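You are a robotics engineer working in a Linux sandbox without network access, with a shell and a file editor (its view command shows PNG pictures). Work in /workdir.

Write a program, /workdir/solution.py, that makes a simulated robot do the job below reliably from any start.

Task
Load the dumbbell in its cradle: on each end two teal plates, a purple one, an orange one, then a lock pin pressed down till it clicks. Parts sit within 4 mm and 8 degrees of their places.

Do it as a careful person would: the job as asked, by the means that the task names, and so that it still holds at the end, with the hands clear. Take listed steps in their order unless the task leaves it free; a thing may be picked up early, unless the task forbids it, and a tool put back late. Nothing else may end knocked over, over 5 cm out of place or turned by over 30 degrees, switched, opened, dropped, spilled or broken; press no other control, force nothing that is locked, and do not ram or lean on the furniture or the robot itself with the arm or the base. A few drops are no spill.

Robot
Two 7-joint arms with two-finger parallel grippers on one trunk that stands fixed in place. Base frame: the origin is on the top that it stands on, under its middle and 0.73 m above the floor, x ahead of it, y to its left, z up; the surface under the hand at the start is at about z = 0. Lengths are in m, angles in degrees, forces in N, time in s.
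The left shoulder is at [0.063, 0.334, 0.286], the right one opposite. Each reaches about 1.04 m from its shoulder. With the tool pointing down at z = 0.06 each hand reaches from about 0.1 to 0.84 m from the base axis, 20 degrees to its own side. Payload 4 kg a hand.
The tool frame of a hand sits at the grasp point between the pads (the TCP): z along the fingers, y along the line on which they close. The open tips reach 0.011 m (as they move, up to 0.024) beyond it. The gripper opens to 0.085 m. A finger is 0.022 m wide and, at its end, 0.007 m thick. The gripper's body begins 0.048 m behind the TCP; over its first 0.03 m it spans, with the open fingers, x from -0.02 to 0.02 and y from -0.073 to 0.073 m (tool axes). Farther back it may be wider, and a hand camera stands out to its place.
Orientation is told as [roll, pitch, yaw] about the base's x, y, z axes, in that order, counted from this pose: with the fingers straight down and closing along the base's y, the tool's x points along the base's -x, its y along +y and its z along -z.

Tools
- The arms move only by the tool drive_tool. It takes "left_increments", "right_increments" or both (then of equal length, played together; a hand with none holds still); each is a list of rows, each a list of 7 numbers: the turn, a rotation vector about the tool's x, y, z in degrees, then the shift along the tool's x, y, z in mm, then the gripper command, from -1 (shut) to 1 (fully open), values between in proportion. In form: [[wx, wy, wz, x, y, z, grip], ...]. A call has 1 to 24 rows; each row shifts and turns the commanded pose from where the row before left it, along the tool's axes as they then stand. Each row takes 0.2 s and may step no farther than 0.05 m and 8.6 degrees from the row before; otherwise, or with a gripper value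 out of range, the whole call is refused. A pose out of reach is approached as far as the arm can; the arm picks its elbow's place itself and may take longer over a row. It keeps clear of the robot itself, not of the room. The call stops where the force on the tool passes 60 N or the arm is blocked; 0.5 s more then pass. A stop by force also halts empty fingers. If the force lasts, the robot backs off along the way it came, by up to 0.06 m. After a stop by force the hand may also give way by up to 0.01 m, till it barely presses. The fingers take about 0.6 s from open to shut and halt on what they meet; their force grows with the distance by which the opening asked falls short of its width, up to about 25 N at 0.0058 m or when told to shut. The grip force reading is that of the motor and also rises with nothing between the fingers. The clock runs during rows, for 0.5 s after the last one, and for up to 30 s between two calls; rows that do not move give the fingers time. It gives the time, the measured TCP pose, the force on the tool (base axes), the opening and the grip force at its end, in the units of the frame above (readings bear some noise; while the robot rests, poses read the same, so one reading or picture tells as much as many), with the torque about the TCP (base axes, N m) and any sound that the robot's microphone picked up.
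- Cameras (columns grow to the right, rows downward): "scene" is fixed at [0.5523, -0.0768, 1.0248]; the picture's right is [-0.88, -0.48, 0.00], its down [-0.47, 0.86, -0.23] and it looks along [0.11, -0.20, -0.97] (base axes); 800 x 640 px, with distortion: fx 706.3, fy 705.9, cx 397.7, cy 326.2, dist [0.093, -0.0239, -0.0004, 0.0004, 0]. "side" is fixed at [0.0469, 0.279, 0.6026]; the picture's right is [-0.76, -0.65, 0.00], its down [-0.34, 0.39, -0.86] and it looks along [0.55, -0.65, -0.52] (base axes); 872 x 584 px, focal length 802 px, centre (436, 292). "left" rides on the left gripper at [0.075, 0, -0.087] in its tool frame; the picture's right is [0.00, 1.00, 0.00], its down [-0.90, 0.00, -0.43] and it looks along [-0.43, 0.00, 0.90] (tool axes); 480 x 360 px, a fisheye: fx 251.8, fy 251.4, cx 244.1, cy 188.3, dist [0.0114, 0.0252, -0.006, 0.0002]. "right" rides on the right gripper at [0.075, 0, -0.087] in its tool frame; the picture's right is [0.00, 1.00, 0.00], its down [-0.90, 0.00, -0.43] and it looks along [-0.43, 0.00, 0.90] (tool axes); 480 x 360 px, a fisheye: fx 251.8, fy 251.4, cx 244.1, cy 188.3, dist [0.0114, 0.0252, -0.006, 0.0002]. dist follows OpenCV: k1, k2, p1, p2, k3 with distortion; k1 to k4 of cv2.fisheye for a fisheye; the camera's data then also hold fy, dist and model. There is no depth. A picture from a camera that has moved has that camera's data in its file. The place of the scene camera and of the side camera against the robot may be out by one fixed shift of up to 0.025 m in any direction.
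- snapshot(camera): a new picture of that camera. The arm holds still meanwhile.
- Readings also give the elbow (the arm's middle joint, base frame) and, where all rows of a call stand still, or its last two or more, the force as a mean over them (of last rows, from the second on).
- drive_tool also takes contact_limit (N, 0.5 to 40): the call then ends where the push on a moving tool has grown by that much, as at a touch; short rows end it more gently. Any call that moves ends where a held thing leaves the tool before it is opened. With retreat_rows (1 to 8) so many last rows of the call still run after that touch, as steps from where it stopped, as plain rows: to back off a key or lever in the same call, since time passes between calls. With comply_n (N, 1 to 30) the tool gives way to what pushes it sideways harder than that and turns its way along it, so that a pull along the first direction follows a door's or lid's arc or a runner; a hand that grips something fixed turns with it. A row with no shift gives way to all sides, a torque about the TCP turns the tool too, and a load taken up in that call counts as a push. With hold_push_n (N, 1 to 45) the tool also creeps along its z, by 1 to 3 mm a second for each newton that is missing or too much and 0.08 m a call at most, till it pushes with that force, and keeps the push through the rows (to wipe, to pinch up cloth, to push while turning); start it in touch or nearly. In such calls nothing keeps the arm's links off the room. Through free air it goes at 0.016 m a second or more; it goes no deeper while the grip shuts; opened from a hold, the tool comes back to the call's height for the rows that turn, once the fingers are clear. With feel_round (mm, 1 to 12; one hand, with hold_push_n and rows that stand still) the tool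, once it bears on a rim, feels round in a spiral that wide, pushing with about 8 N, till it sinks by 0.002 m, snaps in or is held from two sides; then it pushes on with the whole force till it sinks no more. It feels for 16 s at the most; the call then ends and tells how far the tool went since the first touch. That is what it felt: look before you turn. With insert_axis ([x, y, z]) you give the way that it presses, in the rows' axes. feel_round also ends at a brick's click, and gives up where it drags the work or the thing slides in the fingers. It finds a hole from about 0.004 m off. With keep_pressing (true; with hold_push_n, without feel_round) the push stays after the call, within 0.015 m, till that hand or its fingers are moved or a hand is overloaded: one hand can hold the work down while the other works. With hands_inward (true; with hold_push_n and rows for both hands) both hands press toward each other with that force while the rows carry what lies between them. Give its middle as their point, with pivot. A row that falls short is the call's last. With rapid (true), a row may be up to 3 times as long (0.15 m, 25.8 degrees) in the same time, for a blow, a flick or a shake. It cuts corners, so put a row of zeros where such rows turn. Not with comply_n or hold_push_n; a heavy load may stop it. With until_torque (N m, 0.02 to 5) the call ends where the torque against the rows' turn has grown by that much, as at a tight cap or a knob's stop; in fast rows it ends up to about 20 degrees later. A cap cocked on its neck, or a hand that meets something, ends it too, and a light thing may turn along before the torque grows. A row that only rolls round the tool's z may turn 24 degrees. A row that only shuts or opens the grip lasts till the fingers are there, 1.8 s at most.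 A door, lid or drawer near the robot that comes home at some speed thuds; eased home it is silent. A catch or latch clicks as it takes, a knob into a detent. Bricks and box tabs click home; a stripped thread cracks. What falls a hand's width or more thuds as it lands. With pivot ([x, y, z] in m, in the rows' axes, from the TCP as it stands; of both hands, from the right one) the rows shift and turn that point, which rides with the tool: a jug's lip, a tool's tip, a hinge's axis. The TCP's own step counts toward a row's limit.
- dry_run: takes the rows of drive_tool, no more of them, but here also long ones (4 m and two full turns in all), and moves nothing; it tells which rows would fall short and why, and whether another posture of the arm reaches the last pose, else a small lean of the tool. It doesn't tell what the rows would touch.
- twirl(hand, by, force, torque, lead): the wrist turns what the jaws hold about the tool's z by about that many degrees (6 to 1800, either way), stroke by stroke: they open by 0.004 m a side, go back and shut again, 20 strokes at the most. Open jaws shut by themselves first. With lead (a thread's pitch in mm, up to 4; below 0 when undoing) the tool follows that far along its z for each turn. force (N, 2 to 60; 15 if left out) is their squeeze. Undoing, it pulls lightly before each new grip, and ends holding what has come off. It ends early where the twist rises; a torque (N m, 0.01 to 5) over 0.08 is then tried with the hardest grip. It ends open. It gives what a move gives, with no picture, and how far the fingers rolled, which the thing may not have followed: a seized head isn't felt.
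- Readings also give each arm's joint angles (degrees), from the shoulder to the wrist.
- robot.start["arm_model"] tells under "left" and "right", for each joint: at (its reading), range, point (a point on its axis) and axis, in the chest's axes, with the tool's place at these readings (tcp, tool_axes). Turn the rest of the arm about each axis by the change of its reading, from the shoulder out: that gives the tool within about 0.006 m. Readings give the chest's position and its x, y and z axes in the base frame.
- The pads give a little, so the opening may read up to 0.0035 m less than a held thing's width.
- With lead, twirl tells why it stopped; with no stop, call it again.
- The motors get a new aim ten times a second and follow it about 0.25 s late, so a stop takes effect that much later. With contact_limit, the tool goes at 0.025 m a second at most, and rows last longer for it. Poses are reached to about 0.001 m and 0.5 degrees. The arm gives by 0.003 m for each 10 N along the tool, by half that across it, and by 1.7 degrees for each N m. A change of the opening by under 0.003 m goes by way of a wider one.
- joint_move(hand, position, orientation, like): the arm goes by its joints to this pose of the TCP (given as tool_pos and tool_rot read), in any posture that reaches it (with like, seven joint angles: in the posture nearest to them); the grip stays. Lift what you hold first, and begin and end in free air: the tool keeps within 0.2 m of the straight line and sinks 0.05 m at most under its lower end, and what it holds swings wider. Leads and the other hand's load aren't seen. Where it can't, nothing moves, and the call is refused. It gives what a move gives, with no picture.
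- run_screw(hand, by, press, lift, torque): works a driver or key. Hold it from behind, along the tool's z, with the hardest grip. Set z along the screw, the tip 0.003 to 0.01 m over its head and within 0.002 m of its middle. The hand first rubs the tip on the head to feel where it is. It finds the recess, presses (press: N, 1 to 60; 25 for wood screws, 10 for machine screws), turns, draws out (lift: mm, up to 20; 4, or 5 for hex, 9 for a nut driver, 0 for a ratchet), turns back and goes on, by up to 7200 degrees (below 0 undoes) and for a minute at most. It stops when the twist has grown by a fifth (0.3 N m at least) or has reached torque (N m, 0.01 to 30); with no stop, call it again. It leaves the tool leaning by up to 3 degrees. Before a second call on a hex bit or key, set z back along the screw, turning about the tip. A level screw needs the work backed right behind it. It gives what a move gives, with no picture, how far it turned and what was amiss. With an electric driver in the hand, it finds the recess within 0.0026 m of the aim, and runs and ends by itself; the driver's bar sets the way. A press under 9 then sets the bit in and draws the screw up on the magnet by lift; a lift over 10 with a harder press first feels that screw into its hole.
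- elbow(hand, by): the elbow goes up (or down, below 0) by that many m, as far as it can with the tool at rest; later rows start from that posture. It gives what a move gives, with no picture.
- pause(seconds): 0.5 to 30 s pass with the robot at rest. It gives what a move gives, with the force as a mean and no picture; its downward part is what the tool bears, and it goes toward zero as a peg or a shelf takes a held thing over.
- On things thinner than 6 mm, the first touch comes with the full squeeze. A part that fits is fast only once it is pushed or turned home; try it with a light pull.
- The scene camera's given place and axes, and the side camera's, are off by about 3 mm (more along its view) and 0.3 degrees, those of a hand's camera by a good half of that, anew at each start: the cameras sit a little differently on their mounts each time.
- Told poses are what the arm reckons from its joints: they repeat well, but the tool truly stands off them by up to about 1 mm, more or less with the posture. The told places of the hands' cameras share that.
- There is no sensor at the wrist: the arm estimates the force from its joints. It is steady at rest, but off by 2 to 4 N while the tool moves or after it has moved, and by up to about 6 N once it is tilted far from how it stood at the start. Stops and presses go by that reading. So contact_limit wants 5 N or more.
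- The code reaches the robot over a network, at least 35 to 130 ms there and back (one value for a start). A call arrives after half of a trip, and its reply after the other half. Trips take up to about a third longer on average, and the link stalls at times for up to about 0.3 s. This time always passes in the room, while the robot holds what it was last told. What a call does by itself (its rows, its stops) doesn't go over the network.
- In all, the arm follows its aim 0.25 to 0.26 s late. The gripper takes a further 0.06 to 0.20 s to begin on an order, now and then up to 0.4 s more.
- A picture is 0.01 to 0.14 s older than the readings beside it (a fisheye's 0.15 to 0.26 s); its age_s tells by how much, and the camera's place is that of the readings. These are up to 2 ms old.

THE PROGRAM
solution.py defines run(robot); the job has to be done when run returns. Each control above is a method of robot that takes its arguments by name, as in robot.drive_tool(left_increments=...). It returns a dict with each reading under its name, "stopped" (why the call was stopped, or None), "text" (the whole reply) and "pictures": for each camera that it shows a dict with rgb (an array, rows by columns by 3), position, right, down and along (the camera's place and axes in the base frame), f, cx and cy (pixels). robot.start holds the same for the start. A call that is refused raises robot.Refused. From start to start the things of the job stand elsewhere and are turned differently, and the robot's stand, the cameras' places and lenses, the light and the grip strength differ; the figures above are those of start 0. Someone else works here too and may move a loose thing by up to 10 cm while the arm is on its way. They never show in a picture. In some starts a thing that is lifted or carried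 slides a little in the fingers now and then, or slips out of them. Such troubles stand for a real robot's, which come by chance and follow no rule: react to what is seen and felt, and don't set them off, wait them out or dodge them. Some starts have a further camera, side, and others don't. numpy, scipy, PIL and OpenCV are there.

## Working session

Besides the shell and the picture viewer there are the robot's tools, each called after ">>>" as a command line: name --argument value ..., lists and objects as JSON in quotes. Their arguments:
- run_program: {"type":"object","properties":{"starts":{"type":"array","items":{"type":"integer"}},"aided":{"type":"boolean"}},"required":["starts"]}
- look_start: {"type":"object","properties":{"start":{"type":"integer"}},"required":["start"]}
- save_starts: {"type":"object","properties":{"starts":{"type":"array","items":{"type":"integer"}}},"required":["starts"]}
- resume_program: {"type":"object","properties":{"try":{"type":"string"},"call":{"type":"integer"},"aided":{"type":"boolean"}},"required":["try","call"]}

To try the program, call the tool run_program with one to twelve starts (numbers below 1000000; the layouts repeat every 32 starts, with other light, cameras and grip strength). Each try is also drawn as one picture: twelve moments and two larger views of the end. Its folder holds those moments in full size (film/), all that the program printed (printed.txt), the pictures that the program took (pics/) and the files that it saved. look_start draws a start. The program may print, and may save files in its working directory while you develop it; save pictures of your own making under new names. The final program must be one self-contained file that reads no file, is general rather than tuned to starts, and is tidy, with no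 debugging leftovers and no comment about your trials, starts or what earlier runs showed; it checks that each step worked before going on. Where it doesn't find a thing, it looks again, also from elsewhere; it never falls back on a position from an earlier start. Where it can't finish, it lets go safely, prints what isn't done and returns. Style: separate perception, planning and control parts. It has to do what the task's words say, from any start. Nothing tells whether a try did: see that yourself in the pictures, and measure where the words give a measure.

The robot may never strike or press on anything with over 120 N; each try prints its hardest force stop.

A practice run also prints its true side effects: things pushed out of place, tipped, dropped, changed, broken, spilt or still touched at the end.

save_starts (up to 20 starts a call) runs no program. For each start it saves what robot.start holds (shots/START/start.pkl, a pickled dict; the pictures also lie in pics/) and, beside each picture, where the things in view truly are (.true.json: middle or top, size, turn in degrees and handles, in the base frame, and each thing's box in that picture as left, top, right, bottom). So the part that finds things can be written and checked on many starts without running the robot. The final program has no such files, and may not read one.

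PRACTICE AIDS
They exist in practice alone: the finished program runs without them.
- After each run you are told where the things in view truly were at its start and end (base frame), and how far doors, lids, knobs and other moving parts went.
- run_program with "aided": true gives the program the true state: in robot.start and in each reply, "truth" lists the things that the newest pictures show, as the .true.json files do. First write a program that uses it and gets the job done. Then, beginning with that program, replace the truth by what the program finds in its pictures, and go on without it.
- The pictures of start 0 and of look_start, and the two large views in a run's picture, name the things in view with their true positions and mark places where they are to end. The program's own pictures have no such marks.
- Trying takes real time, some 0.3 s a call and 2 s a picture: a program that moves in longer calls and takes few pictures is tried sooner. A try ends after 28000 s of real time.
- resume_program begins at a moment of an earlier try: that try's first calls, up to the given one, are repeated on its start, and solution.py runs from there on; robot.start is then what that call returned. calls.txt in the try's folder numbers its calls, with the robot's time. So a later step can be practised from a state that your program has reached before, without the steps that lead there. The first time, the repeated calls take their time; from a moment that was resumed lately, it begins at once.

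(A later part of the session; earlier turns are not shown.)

View /workdir/v/m.png

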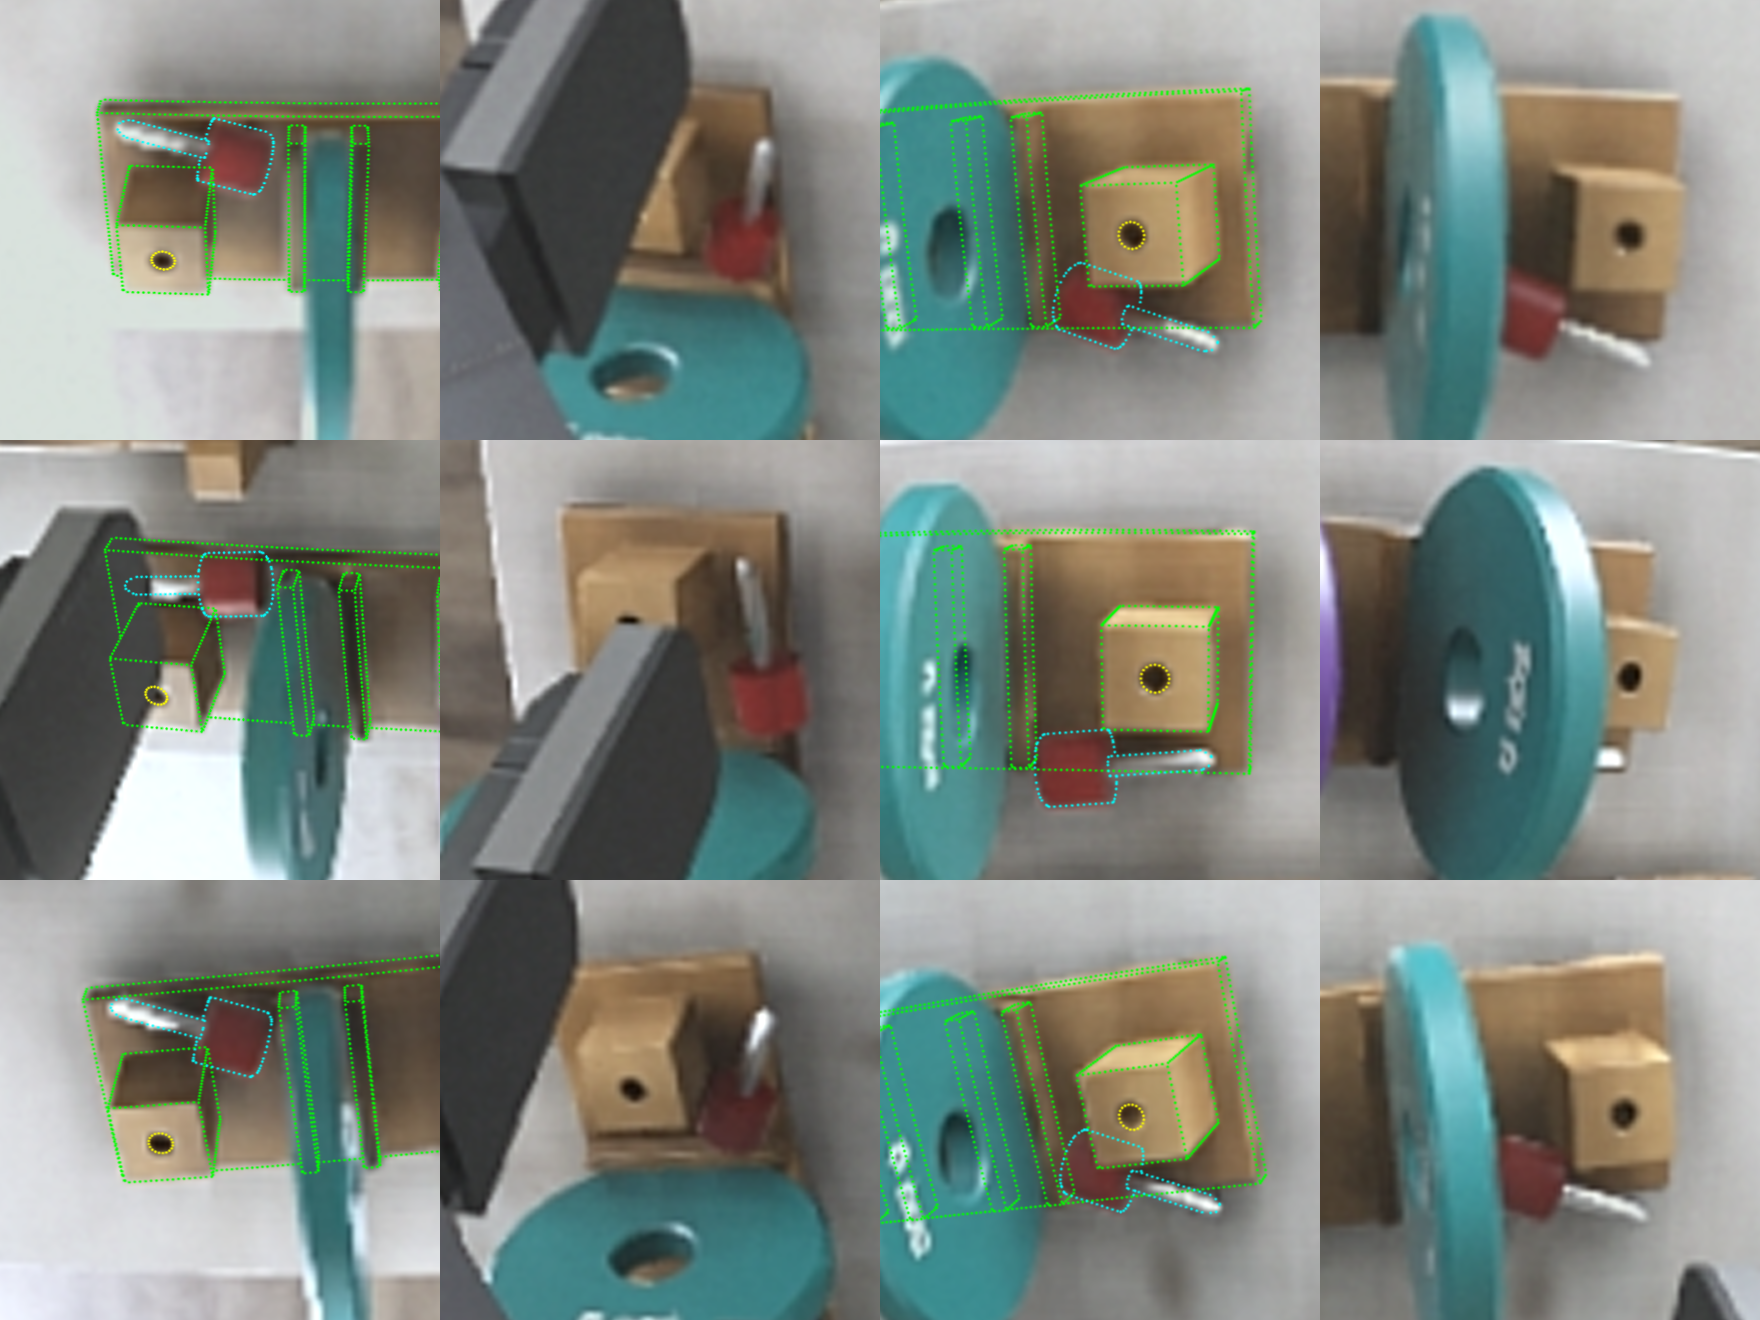

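```bash
cd /workdir; ls; ls src dev; wc -l src/* dev/*.py
```

```text
dev
pics
runs
shots
solution.py
src
start0
v
dev:
build.py
cam.py
e1.py
e2.py
e3.py
e4.py
e_lib.py
e_views.py
hooks.py
lib.py
mont.py
t_cal.py
t_search.py
t_survey.py
t_v.py
tools_a.py
v1.py
v2.py
v3.py
v4.py
v5.py
x_base.py

src:
00_head.py
10_geometry.py
20_shapes.py
30_pictures.py
40_search.py
45_scene.py
50_reach.py
60_arm.py
   10 src/00_head.py
  243 src/10_geometry.py
  124 src/20_shapes.py
  264 src/30_pictures.py
  169 src/40_search.py
  206 src/45_scene.py
   87 src/50_reach.py
   77 src/60_arm.py
    8 dev/build.py
   29 dev/cam.py
   53 dev/e1.py
   40 dev/e2.py
   17 dev/e3.py
   17 dev/e4.py
   30 dev/e_lib.py
   13 dev/e_views.py
   41 dev/hooks.py
   49 dev/lib.py
   13 dev/mont.py
   26 dev/t_cal.py
   34 dev/t_search.py
   21 dev/t_survey.py
    5 dev/t_v.py
   14 dev/tools_a.py
   10 dev/v1.py
   10 dev/v2.py
    5 dev/v3.py
   13 dev/v4.py
   15 dev/v5.py
   47 dev/x_base.py
 1690 total
```

```bash
cd /workdir; cat src/00_head* src/10_geometry* src/20_shapes*
```

```text
"""Loads the adjustable dumbbell: the bar into its cradle, four plates on each end, two lock pins."""

import functools
import itertools

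import cv2
import numpy as np
from scipy import linalg, ndimage
from scipy.spatial import ConvexHull
from scipy.spatial.transform import Rotation
# ======================================================================================
# Geometry: poses are 4 x 4 matrices, shapes are lists of convex solids
# ======================================================================================

MM = 0.001
X, Y, Z = np.eye(3)


def unit(v):
    v = np.asarray(v, float)
    return v / (np.linalg.norm(v, axis=-1, keepdims=True) + 1e-12)


def turn(axis, degrees):
    return Rotation.from_rotvec(unit(axis) * np.radians(degrees)).as_matrix()


def pose(position=(0, 0, 0), axes=None):
    result = np.eye(4)
    result[:3, 3] = position
    if axes is not None:
        result[:3, :3] = axes
    return result


def inverse(frame):
    return pose(-frame[:3, :3].T @ frame[:3, 3], frame[:3, :3].T)


def apply(frame, points):
    return np.asarray(points, float) @ frame[:3, :3].T + frame[:3, 3]


def shifted(frame, offset):
    return pose(frame[:3, 3] + offset, frame[:3, :3])


def turned(frame, axis, degrees, pivot=None):
    """The frame after a turn about an axis through the pivot (its own origin if none)."""
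    pivot = frame[:3, 3] if pivot is None else np.asarray(pivot)
    rotation = turn(axis, degrees)
    return pose(pivot + rotation @ (frame[:3, 3] - pivot), rotation @ frame[:3, :3])


def twist_pose(twist):
    """A pose from a shift (m) and a rotation vector (rad)."""
    return pose(twist[:3], Rotation.from_rotvec(twist[3:]).as_matrix())


def pose_twist(frame):
    return np.r_[frame[:3, 3], Rotation.from_matrix(frame[:3, :3]).as_rotvec()]


def separation(a, b):
    """Distance (m) and angle (degrees) between two poses."""
    twist = pose_twist(inverse(a) @ b)
    return np.linalg.norm(twist[:3]), np.degrees(np.linalg.norm(twist[3:]))


def angle_between(a, b):
    return np.degrees(np.arccos(np.clip(unit(a) @ unit(b), -1, 1)))


def axes_from(z, y):
    """Right-handed axes with this z, and y as near as can be to the given one."""
    z = unit(z)
    y = unit(y - (y @ z) * z)
    return np.column_stack([np.cross(y, z), y, z])


def axes_along(x):
    """Right-handed axes with this x, and z as near to upright as can be."""
    x = unit(x)
    y = unit(np.cross(Z if abs(x[2]) < 0.99 else Y, x))
    return np.column_stack([x, y, np.cross(x, y)])


def heading(degrees):
    return turn(Z, degrees)[:, 0]


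def bearing(direction):
    return np.degrees(np.arctan2(direction[1], direction[0]))


def wrapped(degrees, period=360.0):
    return (degrees + period / 2) % period - period / 2


class Solid:
    """A convex body of one material."""

    def __init__(self, corners, material=None):
        self.corners = np.asarray(corners, float)
        self.material = material
        hull = ConvexHull(self.corners)
        planes, face = np.unique(hull.equations.round(7), axis=0, return_inverse=True)
        face = face.ravel()
        self.normals, self.offsets = planes[:, :3], -planes[:, 3]
        own, slot = np.indices(hull.neighbors.shape).reshape(2, -1)
        other = hull.neighbors[own, slot]
        keep = (own < other) & (face[own] != face[other])
        own, slot, other = own[keep], slot[keep], other[keep]
        self.edge_faces = np.column_stack([face[own], face[other]])
        self.edge_from = self.corners[hull.simplices[own, (slot + 1) % 3]]
        self.edge_to = self.corners[hull.simplices[own, (slot + 2) % 3]]
        self.triangles = self.corners[hull.simplices]
        self.centre = self.corners.mean(0)
        self.radius = np.linalg.norm(self.corners - self.centre, axis=1).max()

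    def distance(self, points):
        """A lower bound of the distance to each point; negative inside."""
        return (points @ self.normals.T - self.offsets).max(-1)

    def entry(self, origin, rays):
        """How far each unit ray runs till it meets the solid; infinite where it misses."""
        result = np.full(len(rays), np.inf)
        towards = self.centre - origin
        near = towards @ towards - (rays @ towards) ** 2 < self.radius ** 2
        if near.any():
            slope = rays[near] @ self.normals.T
            slope[np.abs(slope) < 1e-12] = 1e-12
            reach = (self.offsets - self.normals @ origin) / slope
            enter = np.where(slope < 0, reach, -np.inf).max(1)
            leave = np.where(slope > 0, reach, np.inf).min(1)
            result[near] = np.where((enter < leave) & (enter > 0), enter, np.inf)
        return result

    def _along_edges(self, chosen, spacing):
        start, step = self.edge_from[chosen], self.edge_to[chosen] - self.edge_from[chosen]
        length = np.linalg.norm(step, axis=1)
        ends = np.cumsum(length)
        places = np.arange(spacing / 2, ends[-1] if len(ends) else 0, spacing)
        index = np.searchsorted(ends, places)
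        share = 1 - (ends[index] - places) / length[index]
        return start[index] + share[:, None] * step[index], unit(step[index])

    def outline(self, eye, spacing):
        """Points of the outline as seen from the eye, and the outward direction at each."""
        facing = self.normals @ eye > self.offsets
        points, tangents = self._along_edges(np.not_equal(*facing[self.edge_faces.T]), spacing)
        outward = unit(np.cross(tangents, points - eye))
        return points, outward * np.sign(((points - self.centre) * outward).sum(1))[:, None]

    def skin(self, spacing):
        """Points that cover the surface."""
        points = [self.corners, self._along_edges(slice(None), spacing)[0]]
        for a, b, c in self.triangles:
            count = int(max(np.linalg.norm(b - a), np.linalg.norm(c - a)) / spacing) + 1
            u, v = np.mgrid[1:count, 1:count].reshape(2, -1, 1) / count
            points.append((a + u * (b - a) + v * (c - a))[(u + v < 1)[:, 0]])
        points = np.vstack(points)
        _, first = np.unique(np.floor(points / spacing), axis=0, return_index=True)
        return points[first]


def box(xs, ys, zs, material=None):
    """A box from its ranges in mm."""
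    return Solid(np.array(list(itertools.product(xs, ys, zs))) * MM, material)


def prism(xs, section, material=None):
    """A convex (y, z) section drawn out along x; in mm."""
    return Solid(np.array([(x, y, z) for x in xs for y, z in section]) * MM, material)


def lathe(profile, material=None, sides=40):
    """A convex (x, radius) profile turned about the x axis; in mm."""
    angles = np.arange(sides) * 2 * np.pi / sides
    return Solid(np.array([(x, r * np.cos(a), r * np.sin(a))
                           for x, r in profile for a in angles]) * MM, material)


class Spot:
    """The round mouth of a hole in a solid's surface; in mm."""

    def __init__(self, centre, normal, radius, material):
        self.centre, self.normal = np.array(centre, float) * MM, unit(normal)
        self.radius, self.material = radius * MM, material

    def outline(self, eye, spacing):
        if unit(eye - self.centre) @ self.normal < 0.45:
            return np.empty((0, 3)), np.empty((0, 3))
        count = max(12, int(2 * np.pi * self.radius / spacing))
        angles = np.arange(count) * 2 * np.pi / count
        _, u, v = axes_along(self.normal).T
        outward = np.outer(np.cos(angles), u) + np.outer(np.sin(angles), v)
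        points = self.centre + self.radius * outward
        across = unit(np.cross(np.cross(self.normal, outward), points - eye))
        return points, across * np.sign((across * outward).sum(1))[:, None]


class Shape:
    """Solids and the spots on them, in a frame of their own."""

    def __init__(self, solids, spots=(), spacing=4 * MM):
        self.solids, self.spots, self.spacing = solids, spots, spacing
        corners = np.vstack([solid.corners for solid in solids])
        self.low, self.high = corners.min(0), corners.max(0)

    def skin(self):
        return np.vstack([solid.skin(self.spacing) for solid in self.solids])


class Thing:
    """A shape at a pose in the base frame."""

    def __init__(self, kind, shape, frame):
        self.kind, self.shape, self.frame = kind, shape, frame

    @property
    def position(self):
        return self.frame[:3, 3]

    @property
    def axis(self):
        return self.frame[:3, 0]

    def at(self, frame):
        return Thing(self.kind, self.shape, frame)

    @property
    def skin(self):
        return apply(self.frame, self.shape.skin)

    def distances(self, points, enough):
        """The distances (negative inside) of those points that may be nearer than `enough`."""
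        local = apply(inverse(self.frame), points)
        local = local[((local > self.shape.low - enough) & (local < self.shape.high + enough)).all(1)]
        if not len(local):
            return np.empty(0)
        return np.min([solid.distance(local) for solid in self.shape.solids], axis=0)

    def clearance(self, points, enough):
        return self.distances(points, enough).min(initial=enough)

    def cast(self, eye, rays):
        """For each ray, how far it runs to this thing and the material that it meets."""
        origin, local = apply(inverse(self.frame), eye), rays @ self.frame[:3, :3]
        depths = np.array([solid.entry(origin, local) for solid in self.shape.solids])
        materials = np.array([solid.material or "" for solid in self.shape.solids])
        return depths.min(0), materials[depths.argmin(0)]
# ======================================================================================
# The shapes of the kit and of the gripper (sizes in mm, named lengths in m)
# ======================================================================================

LOADING_ORDER = ("teal", "teal", "purple", "orange")
PLATE_RADIUS = {"teal": 44 * MM, "purple": 34.5 * MM, "orange": 27.5 * MM}
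PLATE_THICKNESS = {"teal": 12 * MM, "purple": 10 * MM, "orange": 8 * MM}
SEAT_HEIGHT = 59 * MM                           # the bar's axis over the bench, in the cradle
COLLAR_FACE, PIN_HOLE, BAR_END = 54 * MM, 106.5 * MM, 123 * MM      # from the bar's middle
SLEEVE_RADIUS = 10 * MM
PIN_HEAD, PIN_SHAFT, PIN_RADIUS = 17 * MM, 25 * MM, 9 * MM
RACK_FLOOR = 10 * MM
RACK_SLOTS = (-90, -45, 0, 45)
RACK_HOLE = np.array([90, 0, 38]) * MM


def mirrored(values, side):
    return [side * value for value in values]


def plate_shape(colour):
    radius, half, bevel = PLATE_RADIUS[colour] / MM, PLATE_THICKNESS[colour] / MM / 2, 1.5
    return Shape([lathe([(-half, radius - bevel), (bevel - half, radius),
                         (half - bevel, radius), (half, radius - bevel)], colour)])


def bar_shape():
    """x runs along the bar; z points out of the faces marked TOP."""
    key = [(-14, 14), (14, 14), (14, -6), (6, -14), (-6, -14), (-14, -6)]
    solids, spots = [lathe([(-32, 13), (32, 13)], "black", 24)], []
    for side in (-1, 1):
        solids += [prism(mirrored((32, 50), side), key, "steel"),
                   lathe([(side * 50, 20), (side * COLLAR_FACE / MM, 20)], "steel", 32),
                   lathe([(side * 54, 10), (side * 121, 10), (side * 123, 8)], "steel", 24)]
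        spots += [Spot((side * PIN_HOLE / MM, 0, up * 9.8), up * Z, 2.9, "hole") for up in (-1, 1)]
    return Shape(solids, spots)


def pin_shape():
    """The origin is the middle of the head; x points to the tip."""
    half, tip = PIN_HEAD / MM / 2, (PIN_HEAD / 2 + PIN_SHAFT) / MM
    return Shape([lathe([(-half, 7.8), (1.2 - half, 9), (half, 9)], "red", 24),
                  lathe([(half, 2.5), (tip - 2.5, 2.5), (tip, 1.2)], "steel", 12)])


def notched_post(xs, half_width, floor, seat, top, material):
    """Two cheeks and a sill round the notch that takes one of the bar's blocks."""
    solids = [box(xs, (-half_width, half_width), (floor, seat - 14), material)]
    for side in (-1, 1):
        cheek = [(6.5, seat - 14), (15.5, seat - 5), (half_width, seat - 5), (half_width, seat - 14)]
        horn = [(15.5, seat - 5), (15.5, top - 3), (18, top), (half_width, top), (half_width, seat - 5)]
        solids += [prism(xs, [(side * y, z) for y, z in part], material) for part in (cheek, horn)]
    return solids


def cradle_shape():
    solids = [box((-99, 99), (-54, 54), (0, 12), "black")]
    for side in (-1, 1):
        solids.append(box(mirrored((99, 121), side), (-11.5, 11.5), (0, 4), "black"))
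        solids += notched_post(mirrored((34, 48), side), 30, 12, SEAT_HEIGHT / MM, 62, "black")
    return Shape(solids)


def rest_shape():
    solids = [box((-55, 55), (-30, 30), (3, 10), "wood")]
    for side in (-1, 1):
        solids += notched_post(mirrored((34, 48), side), 29, 10, 32, 37, "wood")
    return Shape(solids)


def rack_shape():
    """x points to the block that holds a pin."""
    solids = [box((-110, 110), (-30, 30), (3, 10), "wood"), box((78, 102), (-12, 12), (10, 38), "wood")]
    for slot in RACK_SLOTS:
        solids += [box((slot + side * 6.5, slot + side * 11), (-27, 27), (10, 19), "wood") for side in (-1, 1)]
    return Shape(solids, [Spot(RACK_HOLE / MM, Z, 3.2, "hole")])


SHAPES = {"bar": bar_shape(), "pin": pin_shape(), "cradle": cradle_shape(), "rest": rest_shape(),
          "rack": rack_shape(), **{colour: plate_shape(colour) for colour in PLATE_RADIUS}}


def make(kind, frame):
    return Thing(kind, SHAPES[kind], frame)


def finger_reach(gap):
    """How far the finger tips stand beyond the TCP at this opening."""
    return np.sqrt(0.0575 ** 2 - (gap / 2 - 0.0055) ** 2) - 0.033


@functools.lru_cache(maxsize=None)
def gripper_shape(gap_mm):
    """The fingers, their links and the gripper's body in the tool frame."""
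    h, tip = gap_mm / 2, finger_reach(gap_mm * MM) / MM
    crank = (62 - 5 * (1 - gap_mm / 85) ** 2, -89.5 + 24 * (1 - gap_mm / 85))

    def link(width, side, *joints):
        angles = np.arange(8) * np.pi / 4
        return prism((-width, width), [(side * (y + 6.5 * np.cos(a)), z + 6.5 * np.sin(a))
                                       for y, z in joints for a in angles])

    solids = []
    for side in (-1, 1):
        solids += [box((-11, 11), mirrored((h, h + 7.5), side), (tip - 38, tip), "black"),
                   prism((-7.5, 7.5), [(side * (h + y), tip + z) for y, z in
                                       ((7, -1), (13, -4), (14.5, -40), (7, -40))]),
                   link(13.5, side, (h + 7.7, tip - 44.5), (h + 25.7, tip - 51)),
                   link(19.5, side, (h + 7.7, tip - 51), (13.2, -77.5)),
                   link(13.5, side, (h + 25.7, tip - 51), crank)]
    body = [box((-19, 19), (-43, 43), (-140, -64)), box((-30, 30), (-38, 38), (-145, -72))]
    return Shape(solids + body)


def wrist_shape():
    """The camera, its bracket and the wrist in the tool frame."""
    housing = [(x, y, z) for y in (-23, 23) for x, z in ((54, -95), (96, -75), (112, -108), (70, -128))]
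    angles = np.arange(16) * np.pi / 8
    wrist = [(48 * np.cos(a), 48 * np.sin(a), z) for a in angles for z in (-125, -360)]
    bracket = box((30, 80), (-12, 12), (-150, -110))
    return Shape([Solid(np.array(housing) * MM), Solid(np.array(wrist) * MM), bracket], spacing=10 * MM)


WRIST = wrist_shape()
```

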